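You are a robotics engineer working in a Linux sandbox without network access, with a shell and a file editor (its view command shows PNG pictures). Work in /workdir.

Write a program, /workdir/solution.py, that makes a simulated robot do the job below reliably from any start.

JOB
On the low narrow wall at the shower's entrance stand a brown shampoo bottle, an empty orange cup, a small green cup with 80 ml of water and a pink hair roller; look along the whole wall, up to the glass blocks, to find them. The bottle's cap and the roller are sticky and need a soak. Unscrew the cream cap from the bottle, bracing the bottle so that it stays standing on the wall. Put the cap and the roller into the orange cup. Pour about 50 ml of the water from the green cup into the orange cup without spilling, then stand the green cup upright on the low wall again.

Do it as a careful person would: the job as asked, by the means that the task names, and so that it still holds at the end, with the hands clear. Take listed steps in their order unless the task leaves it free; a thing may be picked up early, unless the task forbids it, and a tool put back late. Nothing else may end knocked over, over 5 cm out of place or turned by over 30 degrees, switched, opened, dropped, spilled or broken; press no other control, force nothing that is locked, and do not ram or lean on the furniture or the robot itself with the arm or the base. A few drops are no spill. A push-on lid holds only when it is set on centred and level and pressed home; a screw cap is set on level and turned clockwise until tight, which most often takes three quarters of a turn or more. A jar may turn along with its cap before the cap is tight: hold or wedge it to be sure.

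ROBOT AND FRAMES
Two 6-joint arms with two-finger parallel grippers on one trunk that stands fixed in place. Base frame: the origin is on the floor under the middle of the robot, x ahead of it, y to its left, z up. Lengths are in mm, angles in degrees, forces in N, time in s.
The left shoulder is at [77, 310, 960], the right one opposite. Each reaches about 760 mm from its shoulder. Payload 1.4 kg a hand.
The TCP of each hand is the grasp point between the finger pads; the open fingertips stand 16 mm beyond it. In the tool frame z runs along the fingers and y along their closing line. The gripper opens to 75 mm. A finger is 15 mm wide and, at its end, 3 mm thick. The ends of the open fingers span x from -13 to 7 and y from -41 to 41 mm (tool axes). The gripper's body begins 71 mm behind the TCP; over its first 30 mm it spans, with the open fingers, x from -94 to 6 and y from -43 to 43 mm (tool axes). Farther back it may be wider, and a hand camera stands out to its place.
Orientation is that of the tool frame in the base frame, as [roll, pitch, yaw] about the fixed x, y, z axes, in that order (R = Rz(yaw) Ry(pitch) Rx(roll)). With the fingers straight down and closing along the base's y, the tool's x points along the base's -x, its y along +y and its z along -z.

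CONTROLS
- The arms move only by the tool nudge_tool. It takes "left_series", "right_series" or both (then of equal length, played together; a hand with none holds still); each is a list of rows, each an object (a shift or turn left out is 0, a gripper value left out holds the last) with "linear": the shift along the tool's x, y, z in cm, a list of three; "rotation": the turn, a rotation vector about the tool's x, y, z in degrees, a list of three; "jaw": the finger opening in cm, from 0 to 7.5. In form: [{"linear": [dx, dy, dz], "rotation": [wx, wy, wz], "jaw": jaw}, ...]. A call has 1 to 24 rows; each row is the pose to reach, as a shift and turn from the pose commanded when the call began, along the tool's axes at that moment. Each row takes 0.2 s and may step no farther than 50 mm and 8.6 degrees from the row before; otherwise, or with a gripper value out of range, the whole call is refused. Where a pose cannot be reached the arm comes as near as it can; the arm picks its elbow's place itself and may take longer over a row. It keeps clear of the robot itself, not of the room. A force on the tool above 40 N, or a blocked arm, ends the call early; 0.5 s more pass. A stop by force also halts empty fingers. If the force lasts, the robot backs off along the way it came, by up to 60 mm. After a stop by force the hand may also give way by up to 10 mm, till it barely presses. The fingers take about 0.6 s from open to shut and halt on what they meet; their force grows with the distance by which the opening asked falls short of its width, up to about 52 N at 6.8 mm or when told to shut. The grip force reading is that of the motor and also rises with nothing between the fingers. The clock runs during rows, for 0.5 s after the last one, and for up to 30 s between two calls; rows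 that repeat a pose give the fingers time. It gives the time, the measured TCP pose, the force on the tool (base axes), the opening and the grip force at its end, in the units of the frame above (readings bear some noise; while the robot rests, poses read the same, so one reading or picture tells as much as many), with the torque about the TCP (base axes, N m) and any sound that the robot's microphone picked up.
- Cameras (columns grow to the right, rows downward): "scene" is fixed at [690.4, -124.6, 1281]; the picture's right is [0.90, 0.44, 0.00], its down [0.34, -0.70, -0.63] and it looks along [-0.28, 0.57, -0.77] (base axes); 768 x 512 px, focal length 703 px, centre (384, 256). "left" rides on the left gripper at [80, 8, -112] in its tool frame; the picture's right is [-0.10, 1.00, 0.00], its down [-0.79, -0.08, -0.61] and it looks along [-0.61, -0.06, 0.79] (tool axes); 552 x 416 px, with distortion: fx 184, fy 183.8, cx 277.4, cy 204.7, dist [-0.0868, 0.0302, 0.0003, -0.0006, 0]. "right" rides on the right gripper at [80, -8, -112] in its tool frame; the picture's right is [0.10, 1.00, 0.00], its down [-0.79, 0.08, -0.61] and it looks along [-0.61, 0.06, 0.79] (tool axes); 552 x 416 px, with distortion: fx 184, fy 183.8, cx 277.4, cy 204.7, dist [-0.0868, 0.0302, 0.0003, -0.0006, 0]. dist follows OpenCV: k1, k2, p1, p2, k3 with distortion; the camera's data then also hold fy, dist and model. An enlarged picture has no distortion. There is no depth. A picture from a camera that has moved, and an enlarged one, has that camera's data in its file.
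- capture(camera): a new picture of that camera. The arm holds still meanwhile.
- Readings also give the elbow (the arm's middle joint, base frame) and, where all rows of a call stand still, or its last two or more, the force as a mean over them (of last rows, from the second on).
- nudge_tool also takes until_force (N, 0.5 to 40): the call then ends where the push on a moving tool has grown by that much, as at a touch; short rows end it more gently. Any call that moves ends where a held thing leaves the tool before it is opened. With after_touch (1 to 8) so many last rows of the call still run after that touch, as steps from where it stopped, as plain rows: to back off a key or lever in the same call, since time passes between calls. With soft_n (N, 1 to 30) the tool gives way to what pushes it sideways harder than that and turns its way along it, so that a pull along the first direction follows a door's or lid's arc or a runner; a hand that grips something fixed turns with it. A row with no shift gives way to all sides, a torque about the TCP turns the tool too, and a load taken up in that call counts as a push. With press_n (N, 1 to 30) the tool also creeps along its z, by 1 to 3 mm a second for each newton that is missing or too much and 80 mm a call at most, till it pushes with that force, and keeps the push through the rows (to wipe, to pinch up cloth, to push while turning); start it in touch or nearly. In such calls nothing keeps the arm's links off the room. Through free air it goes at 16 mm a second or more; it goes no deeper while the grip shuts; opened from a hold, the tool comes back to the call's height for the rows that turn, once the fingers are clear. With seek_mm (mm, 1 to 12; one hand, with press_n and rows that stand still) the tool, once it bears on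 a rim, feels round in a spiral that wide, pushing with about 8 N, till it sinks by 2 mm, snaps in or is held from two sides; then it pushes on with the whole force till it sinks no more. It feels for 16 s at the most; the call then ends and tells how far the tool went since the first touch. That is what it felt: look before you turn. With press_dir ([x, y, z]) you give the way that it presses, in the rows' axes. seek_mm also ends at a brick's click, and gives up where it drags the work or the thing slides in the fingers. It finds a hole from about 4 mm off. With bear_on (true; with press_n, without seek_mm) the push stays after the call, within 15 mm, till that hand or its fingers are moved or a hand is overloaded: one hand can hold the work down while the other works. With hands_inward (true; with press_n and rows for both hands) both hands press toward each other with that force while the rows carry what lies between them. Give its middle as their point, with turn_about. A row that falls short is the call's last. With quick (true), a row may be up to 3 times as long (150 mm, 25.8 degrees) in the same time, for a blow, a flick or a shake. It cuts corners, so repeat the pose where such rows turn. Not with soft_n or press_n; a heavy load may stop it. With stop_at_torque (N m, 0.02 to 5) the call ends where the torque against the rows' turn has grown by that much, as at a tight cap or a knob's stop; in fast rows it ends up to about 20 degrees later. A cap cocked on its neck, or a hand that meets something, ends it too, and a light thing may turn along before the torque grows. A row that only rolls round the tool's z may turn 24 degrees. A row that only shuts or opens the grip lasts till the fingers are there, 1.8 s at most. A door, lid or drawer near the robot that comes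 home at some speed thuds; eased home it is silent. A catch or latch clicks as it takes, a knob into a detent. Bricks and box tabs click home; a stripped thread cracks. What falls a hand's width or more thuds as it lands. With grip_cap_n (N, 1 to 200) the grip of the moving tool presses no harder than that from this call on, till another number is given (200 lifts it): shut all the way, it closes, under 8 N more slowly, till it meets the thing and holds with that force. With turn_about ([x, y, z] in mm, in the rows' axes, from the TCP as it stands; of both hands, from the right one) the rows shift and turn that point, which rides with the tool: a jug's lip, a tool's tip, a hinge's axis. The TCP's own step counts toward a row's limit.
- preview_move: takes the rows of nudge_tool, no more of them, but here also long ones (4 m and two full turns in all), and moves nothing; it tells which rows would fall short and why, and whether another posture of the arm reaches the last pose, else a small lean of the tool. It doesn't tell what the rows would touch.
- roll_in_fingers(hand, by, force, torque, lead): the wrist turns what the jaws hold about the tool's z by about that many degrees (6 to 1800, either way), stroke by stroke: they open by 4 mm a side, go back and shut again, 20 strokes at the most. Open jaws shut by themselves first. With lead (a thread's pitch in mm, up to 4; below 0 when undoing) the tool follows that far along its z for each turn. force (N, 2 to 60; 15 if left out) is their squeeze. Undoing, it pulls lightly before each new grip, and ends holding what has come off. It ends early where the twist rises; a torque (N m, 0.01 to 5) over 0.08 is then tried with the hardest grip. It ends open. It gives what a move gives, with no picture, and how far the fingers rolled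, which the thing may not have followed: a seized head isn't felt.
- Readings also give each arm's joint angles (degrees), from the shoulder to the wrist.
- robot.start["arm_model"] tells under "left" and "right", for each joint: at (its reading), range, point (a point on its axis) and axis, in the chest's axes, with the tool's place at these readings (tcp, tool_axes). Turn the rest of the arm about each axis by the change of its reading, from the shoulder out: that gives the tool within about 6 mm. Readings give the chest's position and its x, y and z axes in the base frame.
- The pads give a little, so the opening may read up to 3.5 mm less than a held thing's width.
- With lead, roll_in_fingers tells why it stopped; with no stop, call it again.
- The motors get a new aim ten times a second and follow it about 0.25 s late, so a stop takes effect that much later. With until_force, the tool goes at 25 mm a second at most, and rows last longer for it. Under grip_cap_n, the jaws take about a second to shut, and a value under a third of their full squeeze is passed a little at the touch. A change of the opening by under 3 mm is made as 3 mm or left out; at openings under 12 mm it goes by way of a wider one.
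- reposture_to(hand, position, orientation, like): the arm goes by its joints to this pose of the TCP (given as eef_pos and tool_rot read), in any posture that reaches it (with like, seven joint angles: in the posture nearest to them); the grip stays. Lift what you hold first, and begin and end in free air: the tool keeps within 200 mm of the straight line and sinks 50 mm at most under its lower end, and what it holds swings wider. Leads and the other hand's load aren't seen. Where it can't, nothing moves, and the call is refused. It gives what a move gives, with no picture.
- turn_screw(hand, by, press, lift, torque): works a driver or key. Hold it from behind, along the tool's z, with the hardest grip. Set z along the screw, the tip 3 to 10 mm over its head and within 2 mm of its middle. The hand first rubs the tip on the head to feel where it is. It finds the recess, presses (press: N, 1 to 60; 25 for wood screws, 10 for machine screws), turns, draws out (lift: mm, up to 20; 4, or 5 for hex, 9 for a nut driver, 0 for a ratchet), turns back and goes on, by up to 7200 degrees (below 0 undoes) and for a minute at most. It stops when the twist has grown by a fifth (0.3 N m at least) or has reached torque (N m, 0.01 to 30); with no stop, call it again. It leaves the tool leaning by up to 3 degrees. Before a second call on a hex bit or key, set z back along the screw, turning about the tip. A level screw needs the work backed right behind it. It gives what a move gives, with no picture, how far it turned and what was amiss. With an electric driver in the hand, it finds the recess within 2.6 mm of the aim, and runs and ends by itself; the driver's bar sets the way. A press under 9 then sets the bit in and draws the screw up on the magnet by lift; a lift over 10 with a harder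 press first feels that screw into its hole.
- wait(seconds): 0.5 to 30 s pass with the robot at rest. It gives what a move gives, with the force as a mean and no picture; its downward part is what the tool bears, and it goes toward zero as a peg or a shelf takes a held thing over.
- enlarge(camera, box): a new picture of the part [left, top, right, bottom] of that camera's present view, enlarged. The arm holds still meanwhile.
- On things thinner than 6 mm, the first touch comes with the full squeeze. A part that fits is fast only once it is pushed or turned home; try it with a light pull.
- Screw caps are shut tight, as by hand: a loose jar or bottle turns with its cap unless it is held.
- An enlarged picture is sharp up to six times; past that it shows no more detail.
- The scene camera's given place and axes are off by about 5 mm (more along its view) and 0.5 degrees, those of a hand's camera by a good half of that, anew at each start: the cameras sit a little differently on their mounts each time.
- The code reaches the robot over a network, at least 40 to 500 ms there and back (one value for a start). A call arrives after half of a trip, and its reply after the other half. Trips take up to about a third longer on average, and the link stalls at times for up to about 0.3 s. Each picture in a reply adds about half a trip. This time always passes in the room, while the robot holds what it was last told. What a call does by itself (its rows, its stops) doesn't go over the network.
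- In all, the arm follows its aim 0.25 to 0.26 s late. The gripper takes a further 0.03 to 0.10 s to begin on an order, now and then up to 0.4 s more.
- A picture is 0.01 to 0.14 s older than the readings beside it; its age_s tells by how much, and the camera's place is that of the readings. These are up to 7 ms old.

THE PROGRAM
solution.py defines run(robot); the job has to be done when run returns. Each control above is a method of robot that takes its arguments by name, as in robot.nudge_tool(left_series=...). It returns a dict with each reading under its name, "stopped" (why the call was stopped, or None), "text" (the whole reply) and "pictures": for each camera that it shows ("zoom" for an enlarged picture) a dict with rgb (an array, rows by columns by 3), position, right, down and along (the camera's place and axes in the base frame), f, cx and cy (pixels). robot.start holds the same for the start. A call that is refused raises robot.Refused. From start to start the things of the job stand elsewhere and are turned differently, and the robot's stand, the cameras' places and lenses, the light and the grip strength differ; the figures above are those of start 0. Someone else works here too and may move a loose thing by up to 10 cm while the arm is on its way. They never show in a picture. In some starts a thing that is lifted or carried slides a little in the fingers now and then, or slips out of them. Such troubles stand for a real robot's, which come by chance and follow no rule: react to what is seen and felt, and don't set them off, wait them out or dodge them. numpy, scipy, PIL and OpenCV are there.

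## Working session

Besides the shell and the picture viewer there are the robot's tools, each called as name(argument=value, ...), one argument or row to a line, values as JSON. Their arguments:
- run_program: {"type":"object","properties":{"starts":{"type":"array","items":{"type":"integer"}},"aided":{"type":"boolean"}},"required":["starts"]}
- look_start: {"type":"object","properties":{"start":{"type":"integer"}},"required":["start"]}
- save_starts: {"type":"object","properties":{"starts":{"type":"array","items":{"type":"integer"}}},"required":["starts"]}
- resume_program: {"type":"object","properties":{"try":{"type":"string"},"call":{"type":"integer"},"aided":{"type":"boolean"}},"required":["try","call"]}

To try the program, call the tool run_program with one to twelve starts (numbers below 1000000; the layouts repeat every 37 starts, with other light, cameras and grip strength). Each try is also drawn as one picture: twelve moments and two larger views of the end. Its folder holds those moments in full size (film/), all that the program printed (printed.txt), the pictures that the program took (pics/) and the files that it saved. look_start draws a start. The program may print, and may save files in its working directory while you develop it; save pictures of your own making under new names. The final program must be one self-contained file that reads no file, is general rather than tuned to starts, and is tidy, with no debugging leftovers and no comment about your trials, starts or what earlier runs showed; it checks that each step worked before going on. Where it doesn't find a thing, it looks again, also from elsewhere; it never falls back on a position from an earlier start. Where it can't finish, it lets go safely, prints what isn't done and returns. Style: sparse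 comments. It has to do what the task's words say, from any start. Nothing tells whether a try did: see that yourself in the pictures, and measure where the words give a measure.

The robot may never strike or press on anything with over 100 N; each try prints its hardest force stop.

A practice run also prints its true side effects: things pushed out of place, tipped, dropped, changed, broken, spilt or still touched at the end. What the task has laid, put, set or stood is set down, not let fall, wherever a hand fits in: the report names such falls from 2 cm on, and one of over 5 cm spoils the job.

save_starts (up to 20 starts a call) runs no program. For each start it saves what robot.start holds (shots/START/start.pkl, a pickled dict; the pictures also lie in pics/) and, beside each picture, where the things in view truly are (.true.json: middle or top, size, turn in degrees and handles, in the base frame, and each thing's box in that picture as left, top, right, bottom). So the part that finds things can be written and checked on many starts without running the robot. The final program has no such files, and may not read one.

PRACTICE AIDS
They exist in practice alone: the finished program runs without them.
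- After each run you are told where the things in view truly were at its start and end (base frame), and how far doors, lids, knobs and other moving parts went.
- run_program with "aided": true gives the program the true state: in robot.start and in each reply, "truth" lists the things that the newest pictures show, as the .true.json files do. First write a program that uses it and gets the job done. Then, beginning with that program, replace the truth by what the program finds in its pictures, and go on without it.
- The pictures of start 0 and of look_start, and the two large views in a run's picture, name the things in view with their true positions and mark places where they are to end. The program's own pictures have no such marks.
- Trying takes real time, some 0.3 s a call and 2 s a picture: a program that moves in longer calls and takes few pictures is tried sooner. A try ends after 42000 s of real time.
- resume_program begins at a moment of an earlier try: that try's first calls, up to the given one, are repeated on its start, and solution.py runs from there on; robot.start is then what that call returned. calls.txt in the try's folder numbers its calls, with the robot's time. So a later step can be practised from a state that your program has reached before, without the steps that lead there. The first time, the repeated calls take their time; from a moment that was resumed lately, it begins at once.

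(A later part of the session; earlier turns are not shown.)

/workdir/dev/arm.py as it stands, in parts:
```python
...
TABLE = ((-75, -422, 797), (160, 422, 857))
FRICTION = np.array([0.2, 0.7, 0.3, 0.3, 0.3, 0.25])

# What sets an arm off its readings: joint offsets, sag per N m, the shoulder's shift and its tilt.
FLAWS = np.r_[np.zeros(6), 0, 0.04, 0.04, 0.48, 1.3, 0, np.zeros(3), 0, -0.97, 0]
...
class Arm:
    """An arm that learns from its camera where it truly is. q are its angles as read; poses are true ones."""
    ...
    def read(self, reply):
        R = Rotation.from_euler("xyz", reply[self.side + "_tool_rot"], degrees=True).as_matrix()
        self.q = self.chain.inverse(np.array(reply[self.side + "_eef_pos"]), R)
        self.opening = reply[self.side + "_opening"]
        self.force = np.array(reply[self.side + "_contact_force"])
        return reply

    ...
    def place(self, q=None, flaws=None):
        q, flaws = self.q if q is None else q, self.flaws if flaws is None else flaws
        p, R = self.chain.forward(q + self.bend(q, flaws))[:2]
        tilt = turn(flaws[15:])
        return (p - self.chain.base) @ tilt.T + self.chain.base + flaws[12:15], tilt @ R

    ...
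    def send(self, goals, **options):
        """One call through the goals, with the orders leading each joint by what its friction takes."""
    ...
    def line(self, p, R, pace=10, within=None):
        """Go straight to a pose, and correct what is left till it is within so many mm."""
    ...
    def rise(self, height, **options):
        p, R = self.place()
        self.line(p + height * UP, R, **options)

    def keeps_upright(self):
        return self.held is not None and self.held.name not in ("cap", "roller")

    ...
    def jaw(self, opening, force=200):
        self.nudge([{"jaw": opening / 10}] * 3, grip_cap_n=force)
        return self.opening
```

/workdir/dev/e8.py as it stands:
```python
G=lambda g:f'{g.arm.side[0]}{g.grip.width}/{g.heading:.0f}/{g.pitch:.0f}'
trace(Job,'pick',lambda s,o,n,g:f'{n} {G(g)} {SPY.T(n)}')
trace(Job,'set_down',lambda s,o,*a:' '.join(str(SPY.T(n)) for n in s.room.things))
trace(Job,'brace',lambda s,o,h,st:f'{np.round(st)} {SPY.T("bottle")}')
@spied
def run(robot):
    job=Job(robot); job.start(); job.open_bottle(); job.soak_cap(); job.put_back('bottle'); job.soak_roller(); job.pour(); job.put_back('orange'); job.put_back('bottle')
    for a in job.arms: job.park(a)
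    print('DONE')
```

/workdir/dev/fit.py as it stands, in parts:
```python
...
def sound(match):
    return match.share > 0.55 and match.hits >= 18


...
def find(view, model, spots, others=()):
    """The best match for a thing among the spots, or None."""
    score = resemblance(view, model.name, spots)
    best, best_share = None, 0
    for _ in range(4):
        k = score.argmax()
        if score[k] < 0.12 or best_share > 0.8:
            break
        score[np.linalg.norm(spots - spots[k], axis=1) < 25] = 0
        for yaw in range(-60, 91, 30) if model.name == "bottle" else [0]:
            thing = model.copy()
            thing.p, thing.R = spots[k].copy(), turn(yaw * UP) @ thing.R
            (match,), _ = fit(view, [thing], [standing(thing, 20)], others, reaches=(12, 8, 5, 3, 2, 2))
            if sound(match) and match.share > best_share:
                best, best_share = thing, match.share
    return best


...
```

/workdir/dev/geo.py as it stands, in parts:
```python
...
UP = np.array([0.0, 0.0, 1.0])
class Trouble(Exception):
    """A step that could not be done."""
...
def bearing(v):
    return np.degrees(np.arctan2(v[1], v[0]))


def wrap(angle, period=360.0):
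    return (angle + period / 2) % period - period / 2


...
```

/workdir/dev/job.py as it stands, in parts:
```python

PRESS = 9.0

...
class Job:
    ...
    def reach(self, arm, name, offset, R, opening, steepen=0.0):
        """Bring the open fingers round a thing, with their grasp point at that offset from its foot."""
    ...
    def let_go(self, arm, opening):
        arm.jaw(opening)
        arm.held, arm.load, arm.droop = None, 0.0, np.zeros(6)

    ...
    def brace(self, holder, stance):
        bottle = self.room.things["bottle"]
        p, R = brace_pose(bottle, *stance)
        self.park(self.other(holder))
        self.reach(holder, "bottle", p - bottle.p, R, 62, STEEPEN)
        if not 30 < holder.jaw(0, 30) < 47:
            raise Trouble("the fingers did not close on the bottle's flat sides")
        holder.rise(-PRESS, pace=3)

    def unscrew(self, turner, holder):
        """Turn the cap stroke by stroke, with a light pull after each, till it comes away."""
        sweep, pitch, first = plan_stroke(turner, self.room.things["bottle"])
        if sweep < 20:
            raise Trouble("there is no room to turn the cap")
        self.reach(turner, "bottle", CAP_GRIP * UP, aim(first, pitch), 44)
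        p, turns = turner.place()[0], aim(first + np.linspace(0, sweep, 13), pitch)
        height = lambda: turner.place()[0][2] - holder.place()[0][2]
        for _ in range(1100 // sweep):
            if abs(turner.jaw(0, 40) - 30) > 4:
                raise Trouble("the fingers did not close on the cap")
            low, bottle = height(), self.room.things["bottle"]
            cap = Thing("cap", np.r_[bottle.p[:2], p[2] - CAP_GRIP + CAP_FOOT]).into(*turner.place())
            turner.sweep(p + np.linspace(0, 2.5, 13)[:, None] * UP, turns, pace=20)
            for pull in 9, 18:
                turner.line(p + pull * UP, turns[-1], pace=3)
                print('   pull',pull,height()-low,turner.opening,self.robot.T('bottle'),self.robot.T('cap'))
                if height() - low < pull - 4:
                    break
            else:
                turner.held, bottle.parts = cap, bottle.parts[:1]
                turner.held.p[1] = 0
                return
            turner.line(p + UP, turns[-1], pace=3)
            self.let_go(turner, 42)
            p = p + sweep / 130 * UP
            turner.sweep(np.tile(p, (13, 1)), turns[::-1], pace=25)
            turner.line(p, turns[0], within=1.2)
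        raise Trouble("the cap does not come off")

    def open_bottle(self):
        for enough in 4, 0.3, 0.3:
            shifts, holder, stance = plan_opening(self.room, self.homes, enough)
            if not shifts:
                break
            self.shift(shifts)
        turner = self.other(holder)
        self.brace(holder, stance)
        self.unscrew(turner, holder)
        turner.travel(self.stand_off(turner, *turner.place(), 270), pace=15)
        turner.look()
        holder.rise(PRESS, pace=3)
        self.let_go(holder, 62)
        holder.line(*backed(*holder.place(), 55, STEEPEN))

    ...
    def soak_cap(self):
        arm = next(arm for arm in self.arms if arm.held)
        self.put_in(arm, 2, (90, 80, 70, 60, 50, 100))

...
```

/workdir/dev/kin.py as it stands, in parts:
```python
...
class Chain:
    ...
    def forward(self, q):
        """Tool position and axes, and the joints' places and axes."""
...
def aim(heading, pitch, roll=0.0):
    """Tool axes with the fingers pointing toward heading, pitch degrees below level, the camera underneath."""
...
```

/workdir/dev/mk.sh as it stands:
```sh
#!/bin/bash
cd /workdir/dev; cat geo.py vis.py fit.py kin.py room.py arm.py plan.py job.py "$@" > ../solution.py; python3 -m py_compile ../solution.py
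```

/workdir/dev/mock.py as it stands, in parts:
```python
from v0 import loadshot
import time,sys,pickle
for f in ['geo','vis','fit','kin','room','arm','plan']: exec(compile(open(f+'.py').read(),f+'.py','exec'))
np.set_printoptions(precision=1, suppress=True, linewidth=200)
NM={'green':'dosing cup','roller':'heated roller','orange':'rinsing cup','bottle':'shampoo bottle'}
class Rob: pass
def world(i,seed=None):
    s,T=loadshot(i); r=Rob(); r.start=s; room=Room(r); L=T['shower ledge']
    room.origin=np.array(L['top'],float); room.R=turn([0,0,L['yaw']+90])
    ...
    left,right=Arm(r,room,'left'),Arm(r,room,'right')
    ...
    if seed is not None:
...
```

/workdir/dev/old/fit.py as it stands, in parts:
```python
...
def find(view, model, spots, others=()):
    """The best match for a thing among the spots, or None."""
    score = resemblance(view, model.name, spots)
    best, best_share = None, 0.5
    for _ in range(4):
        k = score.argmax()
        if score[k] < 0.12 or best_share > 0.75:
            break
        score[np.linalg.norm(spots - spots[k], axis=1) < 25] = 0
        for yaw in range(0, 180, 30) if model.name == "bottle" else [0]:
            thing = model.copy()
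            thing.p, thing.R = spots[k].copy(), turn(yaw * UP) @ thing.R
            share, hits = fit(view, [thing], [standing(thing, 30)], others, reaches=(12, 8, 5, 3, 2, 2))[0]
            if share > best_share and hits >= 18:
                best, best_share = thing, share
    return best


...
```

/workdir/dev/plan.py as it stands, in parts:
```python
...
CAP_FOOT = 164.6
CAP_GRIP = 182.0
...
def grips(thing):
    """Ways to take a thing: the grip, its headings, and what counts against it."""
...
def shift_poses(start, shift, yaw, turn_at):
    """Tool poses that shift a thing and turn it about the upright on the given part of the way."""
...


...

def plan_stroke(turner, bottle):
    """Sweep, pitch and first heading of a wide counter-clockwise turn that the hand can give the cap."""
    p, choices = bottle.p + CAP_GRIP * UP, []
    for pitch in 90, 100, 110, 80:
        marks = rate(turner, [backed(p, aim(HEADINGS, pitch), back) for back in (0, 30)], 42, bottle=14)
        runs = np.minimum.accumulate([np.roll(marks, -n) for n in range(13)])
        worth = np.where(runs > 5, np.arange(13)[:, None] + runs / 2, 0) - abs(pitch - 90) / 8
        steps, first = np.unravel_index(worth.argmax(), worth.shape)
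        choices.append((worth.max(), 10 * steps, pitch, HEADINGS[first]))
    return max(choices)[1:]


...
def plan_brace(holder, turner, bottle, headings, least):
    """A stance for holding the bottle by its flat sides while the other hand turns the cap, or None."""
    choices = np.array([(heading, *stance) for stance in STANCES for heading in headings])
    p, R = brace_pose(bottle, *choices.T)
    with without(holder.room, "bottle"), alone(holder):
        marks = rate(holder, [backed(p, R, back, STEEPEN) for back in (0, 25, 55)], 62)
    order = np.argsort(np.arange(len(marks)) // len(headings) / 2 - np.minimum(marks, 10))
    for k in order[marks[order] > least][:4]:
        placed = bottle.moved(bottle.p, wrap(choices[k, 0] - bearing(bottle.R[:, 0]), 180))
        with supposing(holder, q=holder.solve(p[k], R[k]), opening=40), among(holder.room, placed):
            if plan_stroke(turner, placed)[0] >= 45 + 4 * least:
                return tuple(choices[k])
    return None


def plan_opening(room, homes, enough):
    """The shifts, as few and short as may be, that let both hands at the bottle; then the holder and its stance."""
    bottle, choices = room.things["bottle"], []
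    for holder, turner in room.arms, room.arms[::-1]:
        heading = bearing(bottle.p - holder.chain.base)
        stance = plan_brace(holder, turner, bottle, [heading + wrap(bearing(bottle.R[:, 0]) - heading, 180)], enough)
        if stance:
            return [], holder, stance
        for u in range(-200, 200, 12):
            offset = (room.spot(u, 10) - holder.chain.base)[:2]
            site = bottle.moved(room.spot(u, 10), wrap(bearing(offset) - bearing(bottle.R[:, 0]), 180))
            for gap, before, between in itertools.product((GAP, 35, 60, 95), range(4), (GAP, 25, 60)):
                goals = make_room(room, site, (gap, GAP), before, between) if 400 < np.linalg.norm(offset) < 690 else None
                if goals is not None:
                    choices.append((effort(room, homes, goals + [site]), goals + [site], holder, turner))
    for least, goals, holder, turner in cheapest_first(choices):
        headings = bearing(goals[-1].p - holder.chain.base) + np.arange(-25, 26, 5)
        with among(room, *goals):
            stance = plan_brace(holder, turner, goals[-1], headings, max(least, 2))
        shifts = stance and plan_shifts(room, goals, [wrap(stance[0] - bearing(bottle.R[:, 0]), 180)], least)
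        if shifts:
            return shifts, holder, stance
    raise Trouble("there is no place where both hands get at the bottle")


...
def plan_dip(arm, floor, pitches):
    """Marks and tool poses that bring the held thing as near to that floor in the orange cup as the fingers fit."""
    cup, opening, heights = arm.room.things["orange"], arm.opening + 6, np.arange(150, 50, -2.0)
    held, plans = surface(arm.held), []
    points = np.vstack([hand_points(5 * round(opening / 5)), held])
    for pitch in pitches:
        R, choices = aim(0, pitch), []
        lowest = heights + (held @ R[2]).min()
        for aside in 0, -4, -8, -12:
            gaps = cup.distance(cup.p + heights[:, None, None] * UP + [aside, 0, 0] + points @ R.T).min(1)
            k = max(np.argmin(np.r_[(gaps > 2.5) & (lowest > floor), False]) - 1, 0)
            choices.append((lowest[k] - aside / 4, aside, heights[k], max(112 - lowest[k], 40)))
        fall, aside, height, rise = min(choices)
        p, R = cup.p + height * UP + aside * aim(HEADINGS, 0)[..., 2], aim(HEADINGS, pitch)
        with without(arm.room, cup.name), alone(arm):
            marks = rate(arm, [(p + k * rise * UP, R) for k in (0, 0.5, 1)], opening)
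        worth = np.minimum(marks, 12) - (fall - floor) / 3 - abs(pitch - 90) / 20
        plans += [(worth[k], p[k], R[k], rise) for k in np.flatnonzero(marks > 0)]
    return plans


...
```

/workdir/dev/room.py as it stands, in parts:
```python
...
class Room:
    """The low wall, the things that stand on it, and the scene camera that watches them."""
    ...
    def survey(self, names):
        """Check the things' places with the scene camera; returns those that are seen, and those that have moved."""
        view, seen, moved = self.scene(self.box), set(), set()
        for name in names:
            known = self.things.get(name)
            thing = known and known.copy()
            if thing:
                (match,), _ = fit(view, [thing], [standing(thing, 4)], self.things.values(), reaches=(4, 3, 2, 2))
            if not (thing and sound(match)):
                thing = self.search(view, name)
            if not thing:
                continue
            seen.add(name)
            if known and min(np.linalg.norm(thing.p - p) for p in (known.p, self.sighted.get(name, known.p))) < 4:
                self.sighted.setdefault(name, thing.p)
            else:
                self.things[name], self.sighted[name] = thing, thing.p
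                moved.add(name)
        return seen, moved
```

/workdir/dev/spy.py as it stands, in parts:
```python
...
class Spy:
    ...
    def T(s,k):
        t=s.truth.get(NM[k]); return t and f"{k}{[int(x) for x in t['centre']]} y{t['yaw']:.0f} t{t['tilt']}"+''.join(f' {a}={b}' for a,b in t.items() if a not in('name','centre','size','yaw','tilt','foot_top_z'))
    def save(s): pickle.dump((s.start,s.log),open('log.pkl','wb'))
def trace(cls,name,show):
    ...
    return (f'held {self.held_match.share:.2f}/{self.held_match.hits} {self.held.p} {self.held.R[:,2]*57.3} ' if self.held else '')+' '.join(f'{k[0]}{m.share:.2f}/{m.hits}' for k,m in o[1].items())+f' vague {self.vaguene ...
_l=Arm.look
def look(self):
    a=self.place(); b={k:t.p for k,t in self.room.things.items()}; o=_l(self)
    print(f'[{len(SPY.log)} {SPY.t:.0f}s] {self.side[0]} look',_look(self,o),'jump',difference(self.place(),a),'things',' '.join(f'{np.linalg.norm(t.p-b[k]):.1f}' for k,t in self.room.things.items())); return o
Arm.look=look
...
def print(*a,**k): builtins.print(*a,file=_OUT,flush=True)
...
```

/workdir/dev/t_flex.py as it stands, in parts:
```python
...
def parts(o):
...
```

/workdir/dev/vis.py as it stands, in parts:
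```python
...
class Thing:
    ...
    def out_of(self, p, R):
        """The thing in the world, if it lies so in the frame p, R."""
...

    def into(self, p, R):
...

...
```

```bash
cd /workdir/dev; python3 - <<'EOF'
s=open('plan.py').read()
s=s.replace("def plan_stroke(turner, bottle):","def plan_stroke(turner, bottle, least):").replace("np.where(runs > 5, np.arange(13)[:, None] + runs / 2, 0)","np.where(runs > least, np.arange(13)[:, None] + np.minimum(runs, 8), 0)")
s=s.replace("plan_stroke(turner, placed)[0] >= 45 + 4 * least","plan_stroke(turner, placed, 3 + least / 2)[0] >= 35 + 5 * least")
s=s.replace("runs = np.minimum.accumulate([np.roll(marks, -n) for n in range(13)])\n","runs = np.minimum.accumulate([np.roll(marks, -n) for n in range(13)])\n        runs[:3] = 0\n")
open('plan.py','w').write(s)
s=open('arm.py').read()
s=s.replace("FRICTION = np.array([0.2, 0.7, 0.3, 0.3, 0.3, 0.25])\n","FRICTION = np.array([0.2, 0.7, 0.3, 0.3, 0.3, 0.25])\nSOFTNESS = np.array([0.72, 0.72, 0.72, 5.5, 5.5, 5.5])\n")
s=s.replace('''    def keeps_upright(''','''    def bear_down(self, force):
        """Add a downward push (N) of the hand on what it grips."""
        torques = self.chain.torques(self.q, 0) - self.chain.torques(self.q, force / 9.81)
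        self.send(self.q + np.linspace(0.2, 1, 5)[:, None] * SOFTNESS * torques * SIGN)

    def keeps_upright(''')
open('arm.py','w').write(s)
s=open('job.py').read()
s=s.replace("holder.rise(-PRESS, pace=3)","holder.bear_down(PRESS)").replace("holder.rise(PRESS, pace=3)","holder.bear_down(-PRESS)").replace("PRESS = 9.0","PRESS = 3.0")
s=s.replace('plan_stroke(turner, self.room.things["bottle"])','plan_stroke(turner, self.room.things["bottle"], 0.5)')
open('job.py','w').write(s)
EOF
python3 - <<'EOF'
from mock import *
room,L,Rr=world(3)
q=np.array([61,95,60,-30,15,-20.]); print(Rr.chain.torques(q,1)-Rr.chain.torques(q,0))
EOF
```

```text
[0.  5.8 3.2 1.7 0.2 0.1]
```

```bash
cd /workdir/dev; sed -i 's/torques = self.chain.torques(self.q, 0) - self.chain.torques(self.q, force \/ 9.81)/torques = self.chain.torques(self.q, force \/ 9.81) - self.chain.torques(self.q, 0)/; s/ \* SOFTNESS \* torques \* SIGN)/ * SOFTNESS * torques)/' arm.py; ./mk.sh spy.py e8.py
```

```text
(no output)
```

run_program(
  starts=[3],
  aided=true,
)

```text
start 3: the program ran to its end; ended at 508 s after 337 calls; force stops 0; side effects: none; picture: runs/013_start3/film.png
truly, at the start (base frame, mm): shampoo bottle middle [345.0, 421.0, 521.0], turned 70.0 degrees; shampoo bottle cap middle [345.0, 421.0, 615.0], turned 70.0 degrees; rinsing cup middle [346.0, 88.0, 488.0], turned -92.0 degrees; heated roller middle [350.0, 9.0, 470.0], turned 0.0 degrees; dosing cup middle [334.0, 241.0, 470.0], turned 86.0 degrees; shower ledge top [350.0, 230.0, 440.0], turned 0.0 degrees
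truly, at the end (base frame, mm): shampoo bottle middle [344.0, 403.0, 521.0], turned 68.0 degrees; shampoo bottle cap middle [350.0, 87.0, 460.0], turned -21.0 degrees; rinsing cup middle [343.0, 91.0, 488.0], turned -92.0 degrees; heated roller middle [339.0, 95.0, 504.0], turned 13.0 degrees; dosing cup middle [364.0, 178.0, 470.0], turned 84.0 degrees; shower ledge top [350.0, 230.0, 440.0], turned 0.0 degrees
} {SPY.t:.0f}s cpu{time.process_time()-t:.1f}] {getattr(self,"side","")[:1]} {name}',show(self,o,*a,**k)); return o
                             ~^^^^^^^^^^^^^
  File "solution.py", line 1433, in pick
    self.reach(arm, name, grip.height * UP, aim(heading, pitch), grip.opening)
    ~~~~~~~~~~^^^^^^^^^^^^^^^^^^^^^^^^^^^^^^^^^^^^^^^^^^^^^^^^^^^^^^^^^^^^^^^^
  File "solution.py", line 1427, in reach
    raise Moved(f"the {name} is not where it was")
<run_path>.Moved: the green is not where it was
```

```bash
cd /workdir/runs/013_start3; grep -E "pick|set_down|brace|!!|pull|dip|pour" trace.txt | cut -c1-200; grep -B30 Traceback trace.txt | tail -14 | cut -c1-190
```

```text
[49 78s cpu1.5]  pick green l58/80/90 green[335, 241, 475] y86 t0
[61 92s cpu0.8]  set_down orange[346, 88, 488] y-92 t0 roller[350, 9, 470] y0 t0 bottle[345, 421, 521] y70 t0 green[364, 178, 470] y84 t0
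[85 126s cpu1.5]  pick bottle l31/270/130 bottle[345, 419, 526] y71 t1
[98 145s cpu0.8]  set_down orange[346, 88, 488] y-92 t0 roller[350, 9, 470] y0 t0 green[364, 178, 470] y84 t0 bottle[344, 258, 521] y73 t0
[119 174s cpu1.7]  pick bottle l31/40/90 bottle[344, 258, 527] y73 t0
[129 186s cpu1.0]  set_down orange[346, 88, 488] y-92 t0 roller[350, 9, 470] y0 t0 green[364, 178, 470] y84 t0 bottle[341, 257, 521] y64 t0
[152 222s cpu1.8]  brace [ 65.  28. 134.  32.] bottle[340, 256, 521] y64 t0
   pull 9 1.367819878051364 29.7 bottle[337, 262, 525] y64 t1 cap[338, 260, 619] y154 t1
   pull 9 1.3406847342912442 29.7 bottle[337, 260, 523] y64 t2 cap[338, 258, 618] y-115 t2
   pull 9 9.534051472573879 29.7 bottle[339, 258, 521] y64 t1 cap[339, 252, 627] y-25 t2
   pull 18 18.72514089042454 29.7 bottle[338, 258, 521] y64 t1 cap[339, 252, 636] y-25 t1
   dip [340.1  80.2 507.1] cap[343, 82, 518] y-63 t20
[248 380s cpu1.3]  pick bottle l41/62/40 bottle[337, 256, 526] y64 t1
[263 400s cpu0.6]  set_down orange[344, 90, 488] y-92 t0 roller[350, 9, 470] y0 t0 green[364, 178, 470] y84 t0 bottle[344, 403, 521] y68 t0
[292 444s cpu1.7]  pick roller l37/230/90 roller[349, 8, 476] y0 t0
   dip [339.7  83.3 476.3] roller[346, 94, 508] y10 t1
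    job=Job(robot); job.start(); job.open_bottle(); job.soak_cap(); job.put_back('bottle'); job.soak_roller(); job.pour(); job.put_back('orange'); job.put_back('bottle')
  File "solution.py", line 1584, in pour
    self.pick("green", grasp)
  File "solution.py", line 1433, in pick
[319 482s cpu0.0] l jaw (75,) 75.0
[322 494s cpu0.0] l travel q [-14.  48. 117.  16.  -1. -73.] err [-0.27, -0.15, -0.03, -0.23, 0.53, -0.01]
[323 494s cpu0.2]  survey unseen  moved 
[324 494s] l look o1.00/72 g0.73/30 b1.00/4 vague 1.8 jump [-1.6 -0.4 -0.7  0.6  0.3  0.1] things 2.1 0.0 0.0
[325 498s cpu0.0] l travel q [-14.  76. 104.   0.  -2. -73.] err [0.15, 0.41, -0.25, -0.17, -0.21, -0.08]
[326 498s cpu0.2]  survey unseen  moved 
[329 501s cpu0.0] l line [358.5 169.1 541. ] miss [ 0.6  0.4  0.4 -0.1 -0.  -0.1] F [-1.3  0.8  1.9]
[330 501s] l look o1.00/78 g0.69/45 b0.94/32 vague 1.3 jump [-0.3 -0.7  1.8  0.1 -0.   0. ] things 0.4 1.9 0.4
[332 504s cpu0.0] l line [358.5 171.  511. ] miss [-0.2  0.3 -0.   0.1  0.1 -0.2] F [-1.9  0.8  3.9]
[333 504s] l look o1.00/62 g0.56/41 b0.83/44 vague 1.2 jump [-0.1 -0.2 -0.1  0.   0.  -0. ] things 0.1 0.1 0.2
[335 508s cpu0.0] l line [358.5 171.1 486. ] miss [-0.2 -0.3 -0.7  0.1 -0.1 -0.2] F [-0.7  0.9 -2.3]
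[336 508s] l look o1.00/42 g0.43/30 b0.78/35 vague 1.2 jump [-0.4  0.4 -0.2  0.1  0.1  0.1] things 0.8 0.0 0.2
[337 508s cpu0.2]  survey unseen {'green'} moved 
Traceback (most recent call last):
```

View /workdir/runs/013_start3/film.png

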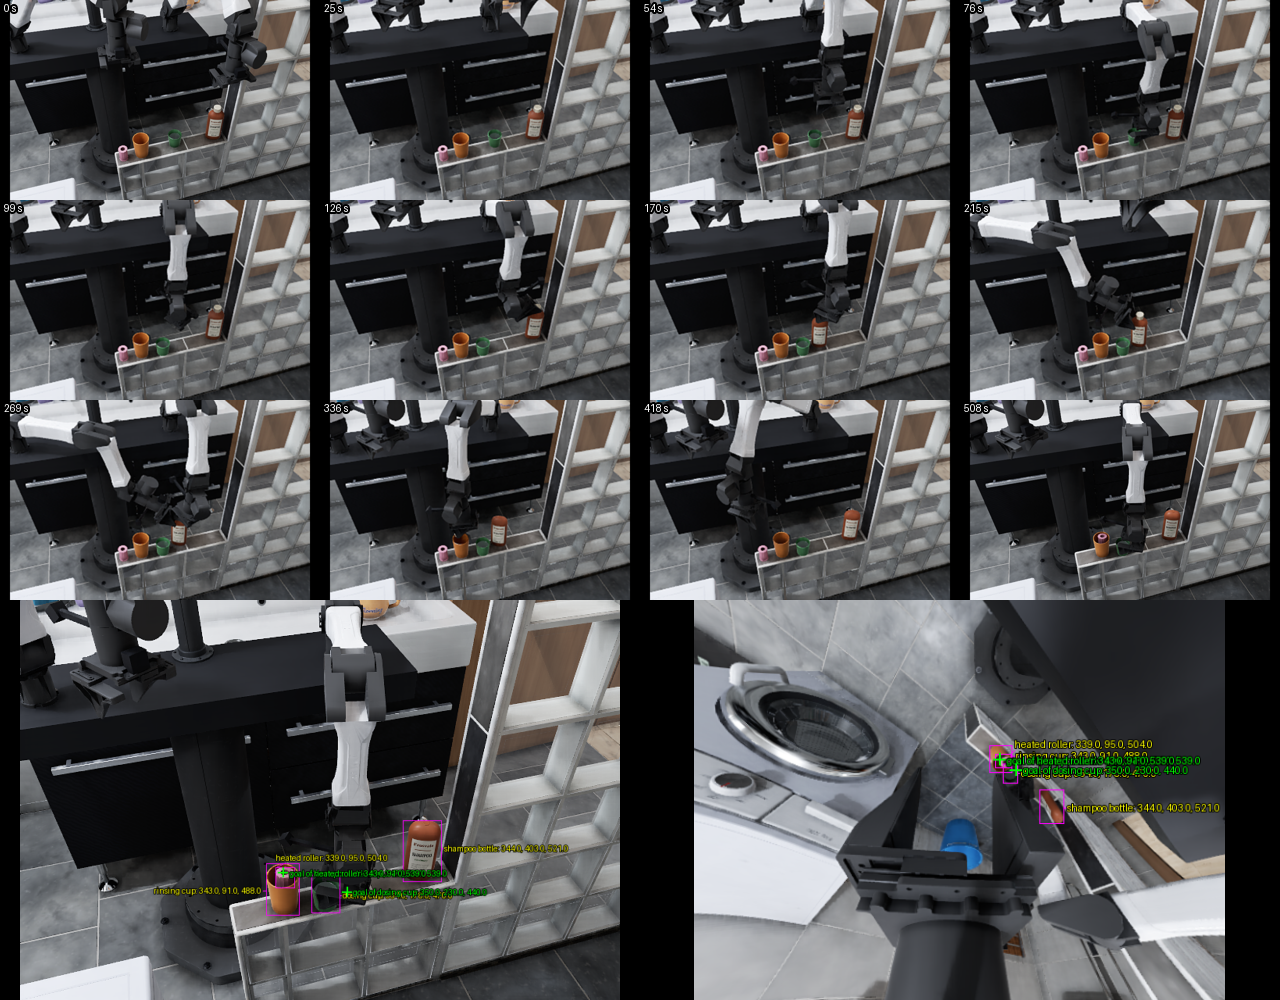

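```bash
cd /workdir/dev; python3 - <<'EOF'
s=open('spy.py').read()
s=s.replace("print(f'[{len(SPY.log)} {SPY.t:.0f}s] {self.side[0]} look'","overlay(self,o[0]); print(f'[{len(SPY.log)} {SPY.t:.0f}s] {self.side[0]} look'")
s=s.replace("_l=Arm.look",'''def overlay(self,view):
    VIEWS.append((len(SPY.log),view.p,view.R,np.packbits(view.free>0.5),[(t.name,t.p,t.R,len(t.parts)) for t in list(self.room.things.values())+([self.held.out_of(*self.place())] if self.held else [])]))
VIEWS=[]
_l=Arm.look''')
s=s.replace("def save(s): pickle.dump((s.start,s.log),open('log.pkl','wb'))","def save(s): pickle.dump((s.start,s.log),open('log.pkl','wb')); pickle.dump(VIEWS,open('views.pkl','wb'))")
open('spy.py','w').write(s)
EOF
cat > pic.py <<'EOF'
import pickle,sys,cv2,numpy as np
d=sys.argv[1]; import glob; d=glob.glob('/workdir/runs/'+d+'*')[0]
start,log=pickle.load(open(d+'/log.pkl','rb')); ims=[]
for a in sys.argv[2:]:
    n,*box=map(int,a.split(','))
    p=list(log[n-1][2]['pictures'].values())[0]; im=cv2.imdecode(p['rgb'],1)[...,::-1]
    if box: im=im[box[1]:box[3],box[0]:box[2]]
    ims.append(cv2.resize(im,None,fx=400/im.shape[0],fy=400/im.shape[0],interpolation=cv2.INTER_CUBIC))
cv2.imwrite('/tmp/p.png',np.hstack(ims))
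EOF
python3 pic.py 013 330,190,90,360,260 333,190,100,360,270 336,190,120,360,290
```

```text
(no output)
```

View /tmp/p.png

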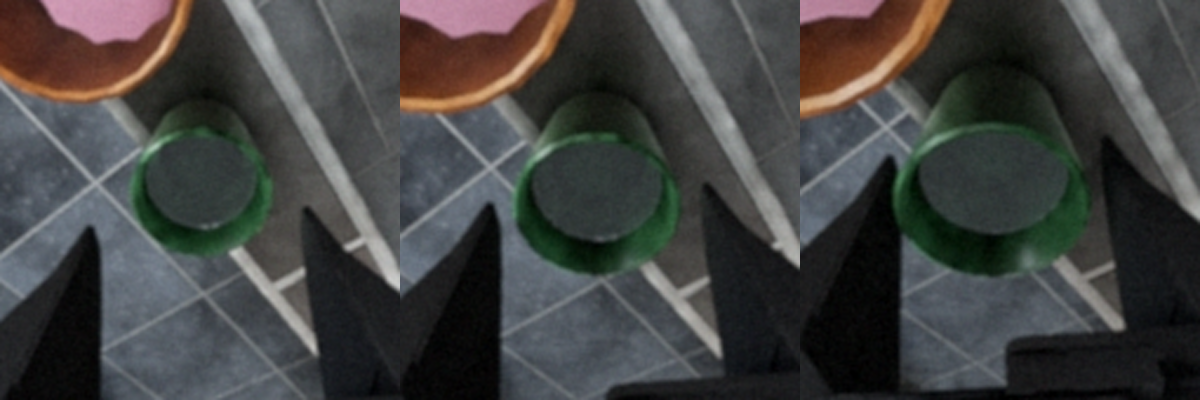

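```bash
cd /workdir/dev; python3 - <<'EOF'
s=open('fit.py').read()
s=s.replace("return match.share > 0.55 and match.hits >= 18","return match.share > 0.55 and match.hits >= 18 or match.share > 0.36 and match.hits >= 26")
s=s.replace("if sound(match) and match.share > best_share:","if sound(match) and match.share > best_share:").replace("best, best_share = None, 0","best, best_share = None, 0.5")
open('fit.py','w').write(s)
s=open('room.py').read()
s=s.replace("if not (thing and sound(match)):","if not (thing and sound(match) and match.share > 0.5):")
open('room.py','w').write(s)
s=open('plan.py').read()
s=s.replace('''        stance = plan_brace(holder, turner, bottle, [heading + wrap(bearing(bottle.R[:, 0]) - heading, 180)], enough)
        if stance:
            return [], holder, stance
''','''        heading += wrap(bearing(bottle.R[:, 0]) - heading, 180)
        for offsets in [0], [-3, 3], [-6, 6]:
            stance = plan_brace(holder, turner, bottle, heading + np.array(offsets), enough)
            if stance:
                return [], holder, stance
''')
s=s.replace("worth = np.minimum(marks, 12) - (fall - floor) / 3 - abs(pitch - 90) / 20","worth = np.minimum(marks, 10) - (fall - floor) / 4 - lean / 1.5")
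s=s.replace("        fall, aside, height, rise = min(choices)\n","        fall, aside, height, rise = min(choices)\n        lean = np.degrees(np.arccos(min(R[2] @ arm.held.R[:, 2], 1)))\n")
s=s.replace("for aside in 0, -4, -8, -12:","for aside in 0, -3, -6:")
open('plan.py','w').write(s)
s=open('arm.py').read()
a=s.index("    def bear_down("); b=s.index("    def keeps_upright")
s=s[:a]+'''    def give(self, force):
        """By how much the soft joints give to a downward force (N) on the hand."""
        return SOFTNESS * (self.chain.torques(self.q, force / 9.81) - self.chain.torques(self.q, 0))

    def strain(self, angles):
        self.send(self.q + np.linspace(0.125, 1, 8)[:, None] * angles)

'''+s[b:]
open('arm.py','w').write(s)
s=open('job.py').read()
s=s.replace("holder.bear_down(PRESS)","holder.strain(holder.give(PRESS))").replace("holder.bear_down(-PRESS)","holder.strain(holder.give(-PRESS))").replace("PRESS = 3.0","PRESS, PULL = 4.5, 4.0")
a=s.index("    def unscrew("); b=s.index("    def open_bottle")
s=s[:a]+'''    def comes_away(self, turner, holder):
        """Try the cap with a light pull."""
        height = lambda: turner.place()[0][2] - holder.place()[0][2]
        low, pull = height(), turner.give(-PULL)
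        free_rise = turner.place(turner.q + pull)[0][2] - turner.place()[0][2]
        turner.strain(pull)
        print('   pull',free_rise,height()-low,turner.opening,self.robot.T('bottle'),self.robot.T('cap'))
        if height() - low < max(0.45 * free_rise, 1.5):
            turner.strain(-pull)
            return False
        low = height()
        turner.rise(10, pace=3)
        print('   pull2',height()-low,turner.opening,self.robot.T('bottle'),self.robot.T('cap'))
        if height() - low < 6:
            turner.rise(-10, pace=3)
            turner.strain(-pull)
            return False
        return True

    def unscrew(self, turner, holder):
        """Turn the cap stroke by stroke till it comes away."""
        sweep, pitch, first = plan_stroke(turner, self.room.things["bottle"], 0.5)
        if sweep < 20:
            raise Trouble("there is no room to turn the cap")
        self.reach(turner, "bottle", CAP_GRIP * UP, aim(first, pitch), 44)
        bottle, level = self.room.things["bottle"], turner.place()[0][2]
        for _ in range(1100 // sweep):
            if abs(turner.jaw(0, 40) - 30) > 4:
                raise Trouble("the fingers did not close on the cap")
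            cap = Thing("cap", turner.place()[0] - (CAP_GRIP - CAP_FOOT) * UP).into(*turner.place())
            for part in np.array_split(np.arange(sweep // 5), sweep // 55 + 1):
                turner.sweep(*shift_poses(turner.place(), len(part) * THREAD / 72 * UP, 5 * len(part), (0, 1)), pace=20)
            print('   stroke',turner.place()[0],turner.force,self.robot.T('bottle'),self.robot.T('cap'))
            if self.comes_away(turner, holder):
                turner.held, bottle.parts = cap, bottle.parts[:1]
                return
            self.let_go(turner, 42)
            level += THREAD * sweep / 360
            p = np.r_[turner.place()[0][:2], level]
            turner.sweep(np.tile(p, (13, 1)), aim(first + np.linspace(sweep, 0, 13), pitch), pace=25)
            turner.line(p, aim(first, pitch), within=1.2)
        raise Trouble("the cap does not come off")

'''+s[b:]
s=s.replace("PRESS, PULL = 4.5, 4.0","PRESS, PULL, THREAD = 4.5, 4.0, 3.0")
s=s.replace("(90, 80, 70, 60, 50, 100)","range(50, 120, 10)")
open('job.py','w').write(s)
EOF
./mk.sh spy.py e8.py
```

```text
(no output)
```

run_program(
  starts=[3,16],
  aided=true,
)

```text
start 3: the program ran to its end; ended at 338 s after 197 calls; force stops 0; side effects: shampoo ledge/cap on the floor; shampoo ledge was pushed out of place; shampoo ledge is still touched; picture: runs/014_start3/film.png
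truly, at the start (base frame, mm): shampoo bottle middle [345.0, 421.0, 521.0], turned 70.0 degrees; shampoo bottle cap middle [345.0, 421.0, 615.0], turned 70.0 degrees; rinsing cup middle [346.0, 88.0, 488.0], turned -92.0 degrees; heated roller middle [350.0, 9.0, 470.0], turned 0.0 degrees; dosing cup middle [334.0, 241.0, 470.0], turned 86.0 degrees; shower ledge top [350.0, 230.0, 440.0], turned 0.0 degrees
truly, at the end (base frame, mm): shampoo bottle middle [348.0, 260.0, 521.0], turned 73.0 degrees; shampoo bottle cap middle [75.0, 816.0, 16.0], turned 107.0 degrees; rinsing cup middle [346.0, 88.0, 488.0], turned -92.0 degrees; heated roller middle [350.0, 9.0, 470.0], turned 0.0 degrees; dosing cup middle [361.0, 183.0, 470.0], turned 84.0 degrees; shower ledge top [350.0, 230.0, 440.0], turned 0.0 degrees
n run
    job=Job(robot); job.start(); job.open_bottle(); job.soak_cap(); job.put_back('bottle'); job.soak_roller(); job.pour(); job.put_back('orange'); job.put_back('bottle')
                                 ~~~~~~~~~~~~~~~^^
  File "solution.py", line 1551, in open_bottle
    self.unscrew(turner, holder)
    ~~~~~~~~~~~~^^^^^^^^^^^^^^^^
  File "solution.py", line 1528, in unscrew
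    raise Trouble("the fingers did not close on the cap")
<run_path>.Trouble: the fingers did not close on the cap

start 16: the program ran to its end; ended at 424 s after 229 calls; force stops 0; side effects: shampoo ledge/cap on the floor; shampoo ledge was pushed out of place; picture: runs/014_start16/film.png
truly, at the start (base frame, mm): shampoo bottle middle [544.0, 48.0, 521.0], turned -102.0 degrees; shampoo bottle cap middle [544.0, 48.0, 615.0], turned -102.0 degrees; rinsing cup middle [361.0, -131.0, 488.0], turned 38.0 degrees; heated roller middle [318.0, -198.0, 470.0], turned -44.0 degrees; dosing cup middle [482.0, -31.0, 470.0], turned 39.0 degrees; shower ledge top [410.0, -84.0, 440.0], turned -45.0 degrees
truly, at the end (base frame, mm): shampoo bottle middle [478.0, -2.0, 521.0], turned -58.0 degrees; shampoo bottle cap middle [-367.0, -320.0, 32.0], turned 39.0 degrees; rinsing cup middle [361.0, -131.0, 488.0], turned 38.0 degrees; heated roller middle [318.0, -198.0, 470.0], turned -44.0 degrees; dosing cup middle [445.0, -65.0, 470.0], turned 0.0 degrees; shower ledge top [410.0, -84.0, 440.0], turned -45.0 degrees

    ~~~~~~~~~~~^^^^^^^^^^^^
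  File "solution.py", line 903, in follow
    self.send(np.column_stack([np.interp(at, run, angles) for angles in path.T]))
    ~~~~~~~~~^^^^^^^^^^^^^^^^^^^^^^^^^^^^^^^^^^^^^^^^^^^^^^^^^^^^^^^^^^^^^^^^^^^^
  File "solution.py", line 892, in send
    raise Trouble(f"the {self.side} arm was stopped: {reply['stopped']}")
<run_path>.Trouble: the right arm was stopped: stopped in row 5 (right hand): the held thing left the tool; the commanded pose is now the measured one
```

```bash
cd /workdir/runs/; for d in 014_start3 014_start16; do grep -E "brace|!!|pull|stroke|jaw \(0" $d/trace.txt | tail -22 | cut -c1-170; echo; done; grep -B9 Traceback 014_start16/trace.txt | cut -c1-190
```

```text
[46 76s cpu0.0] l jaw (0, 20) 56.8
[81 124s cpu0.0] l jaw (0, 45) 30.5
[130 193s cpu0.0] r jaw (0, 30) 36.7
[131 195s cpu2.1]  brace [ 74.  28. 134.  32.] bottle[350, 259, 521] y71 t0
[154 225s cpu0.0] l jaw (0, 40) 30.0
   stroke [344.6 256.8 623.2] [ 0.7 -0.2 -1.4] bottle[349, 259, 521] y72 t0 cap[350, 259, 616] y171 t1
   pull 0.64705677465804 0.07385518113414946 30.0 bottle[349, 259, 521] y72 t0 cap[350, 259, 616] y171 t1
[166 255s cpu0.0] l jaw (0, 40) 29.7
   stroke [343.5 257.4 623.5] [0.8 0.8 0.1] bottle[348, 260, 521] y72 t0 cap[349, 259, 617] y-89 t1
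   pull 0.6988536666999607 0.16718465997837484 29.7 bottle[349, 260, 521] y72 t1 cap[349, 259, 617] y-89 t1
[176 282s cpu0.0] l jaw (0, 40) 30.0
   stroke [341.2 255.4 623.5] [0.  1.5 2. ] bottle[348, 260, 521] y73 t0 cap[348, 260, 618] y12 t1
   pull 0.627562313194062 1.3403803339706428 30.0 bottle[348, 260, 521] y73 t0 cap[348, 260, 619] y12 t1
[186 309s cpu0.0] l jaw (0, 40) 29.7
   stroke [334.9 254.6 623.7] [-0.7  1.4  1.8] bottle[348, 260, 521] y73 t0 cap[340, 261, 618] y110 t1
   pull 0.6606667213734454 1.0254048206538755 29.7 bottle[348, 260, 521] y73 t0 cap[347, 268, 618] y111 t4
  !! 191 nudge_tool None ['heard: thud, thud']
[197 338s cpu0.0] l jaw (0, 40) 0.0

[92 152s cpu0.0] r jaw (0, 45) 29.9
[137 218s cpu0.0] l jaw (0, 30) 39.1
[138 220s cpu1.8]  brace [-61.  15.  95.  20.] bottle[478, -3, 521] y-63 t0
[160 250s cpu0.0] r jaw (0, 40) 29.9
   stroke [474.    0.1 624.2] [ 9.5  7.6 -0.4] bottle[477, -3, 521] y-62 t0 cap[477, -3, 616] y47 t0
   pull 15.416683019275979 0.912482501846057 29.9 bottle[477, -3, 521] y-63 t0 cap[477, -3, 616] y47 t0
[172 281s cpu0.0] r jaw (0, 40) 29.7
   stroke [470.9   1.3 623. ] [-0.7 -1.7  1.7] bottle[476, -2, 521] y-63 t0 cap[477, -2, 617] y157 t0
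   pull 15.272210666932438 1.1995365340737862 29.7 bottle[476, -2, 521] y-63 t0 cap[477, -2, 617] y157 t1
[186 314s cpu0.0] r jaw (0, 40) 29.9
   stroke [469.5   0.4 622.4] [-10.7  -7.7   4.1] bottle[476, -2, 521] y-63 t0 cap[476, -2, 619] y-93 t0
   pull 15.152171036393838 20.905394706785728 29.9 bottle[476, -2, 521] y-63 t0 cap[490, 9, 639] y-93 t3
   pull2 4.303954523513312 29.9 bottle[476, -2, 521] y-63 t0 cap[487, 6, 643] y-93 t2
[199 349s cpu0.0] r jaw (0, 40) 29.9
   stroke [474.9   3.9 626. ] [-0.5  0.5  0.1] bottle[478, -2, 521] y-58 t0 cap[478, -2, 618] y-84 t0
   pull 15.632835945523993 16.13390816756919 29.9 bottle[478, -2, 521] y-58 t0 cap[487, 4, 633] y-79 t2
   pull2 5.186026002157746 29.9 bottle[478, -2, 521] y-58 t0 cap[482, 1, 638] y-79 t1
[215 387s cpu0.0] r jaw (0, 40) 29.9
   stroke [480.3   8.2 626.9] [9.6 7.1 0.7] bottle[478, -2, 521] y-58 t0 cap[478, -2, 618] y-61 t1
   pull 16.200749095033643 17.328754682025192 27.8 bottle[477, -2, 521] y-58 t0 cap[490, 9, 634] y-60 t3
   pull2 9.600497996585318 27.8 bottle[477, -2, 521] y-58 t0 cap[491, 9, 644] y-60 t3
  !! 229 nudge_tool stopped in row 5 (right hand): the held thing left the tool; the commanded pose is now the measured one ['heard: thud, thud, thud, thud']

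[220 403s cpu0.0] r line [492.2  18.8 654.2] miss [ 0.4  0.3 -0.4  0.1 -0.1  0. ] F [ 6.3  4.4 -3.3]
   pull2 9.600497996585318 27.8 bottle[477, -2, 521] y-58 t0 cap[491, 9, 644] y-60 t3
[221 406s cpu0.0] r travel q [36. 77. 38. 50.  0. -5.] err [-0.02, 0.5, -0.98, 0.58, 0.18, -0.7]
[222 406s] r look held 0.96/25 [13.3  0.8 15.4] [-13.7  -0.7 -55.6] o0.00/0 r0.00/0 g1.00/28 b0.76/41 vague 1.4 jump [-0.5 -2.  -0.4 -0.3  0.2 -0. ] things 0.0 0.0 0.0 2.9
[224 409s cpu0.0] l jaw (62,) 62.1
[225 414s cpu0.0] l line [444.   53.4 569.4] miss [-1.7 -0.2 -0.9 -0.4  0.1 -0.1] F [ 0.9  0.  -3.9]
[227 422s cpu0.7] l travel q [-19.  17. 109.  56.  -2.  -0.] err [0.14, -0.42, 0.02, 0.43, 0.29, 0.26]
[228 422s cpu0.2]  survey unseen  moved 
  !! 229 nudge_tool stopped in row 5 (right hand): the held thing left the tool; the commanded pose is now the measured one ['heard: thud, thud, thud, thud']
Traceback (most recent call last):
```

```bash
cd /workdir/dev; python3 - <<'EOF'
from mock import *
np.set_printoptions(precision=2)
start,log=pickle.load(open('../runs/014_start3/log.pkl','rb')); r=Rob(); r.start=start; room=Room(r); a=Arm(r,room,'left')
for n in 154,157,158,159:
    a.read(log[n-1][2]); g=a.give(-4); print(a.q,g,a.place(a.q+g)[0]-a.place()[0],a.chain.forward(a.q+g)[0]-a.chain.forward(a.q)[0],a.chain.forward(a.q)[0])
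EOF
```

```text
[ -0.64  72.82  87.95  39.06  -8.36 -17.88] [ 0.   -0.78 -0.05  2.63  0.78 -0.03] [-4.78  2.27  8.64] [-4.68  2.24  8.83] [349.5 259.2 618.1]
[  11.03   61.73  134.53  -22.06  -19.6  -107.9 ] [ 0.   -0.74 -0.07 -0.78  2.08  0.01] [6.98 6.75 0.67] [7.11 6.73 0.58] [349.9 259.5 618.9]
[  11.1    61.95  134.71  -22.16  -20.01 -108.1 ] [ 0.   -0.73 -0.06 -0.75  2.11  0.01] [6.77 6.75 0.49] [6.9  6.73 0.41] [347.9 258.5 618.6]
[  11.03   61.94  134.68  -22.19  -20.09 -108.19] [ 0.   -0.73 -0.06 -0.76  2.11  0.01] [6.82 6.76 0.5 ] [6.95 6.74 0.42] [348.3 258.  618.8]
```

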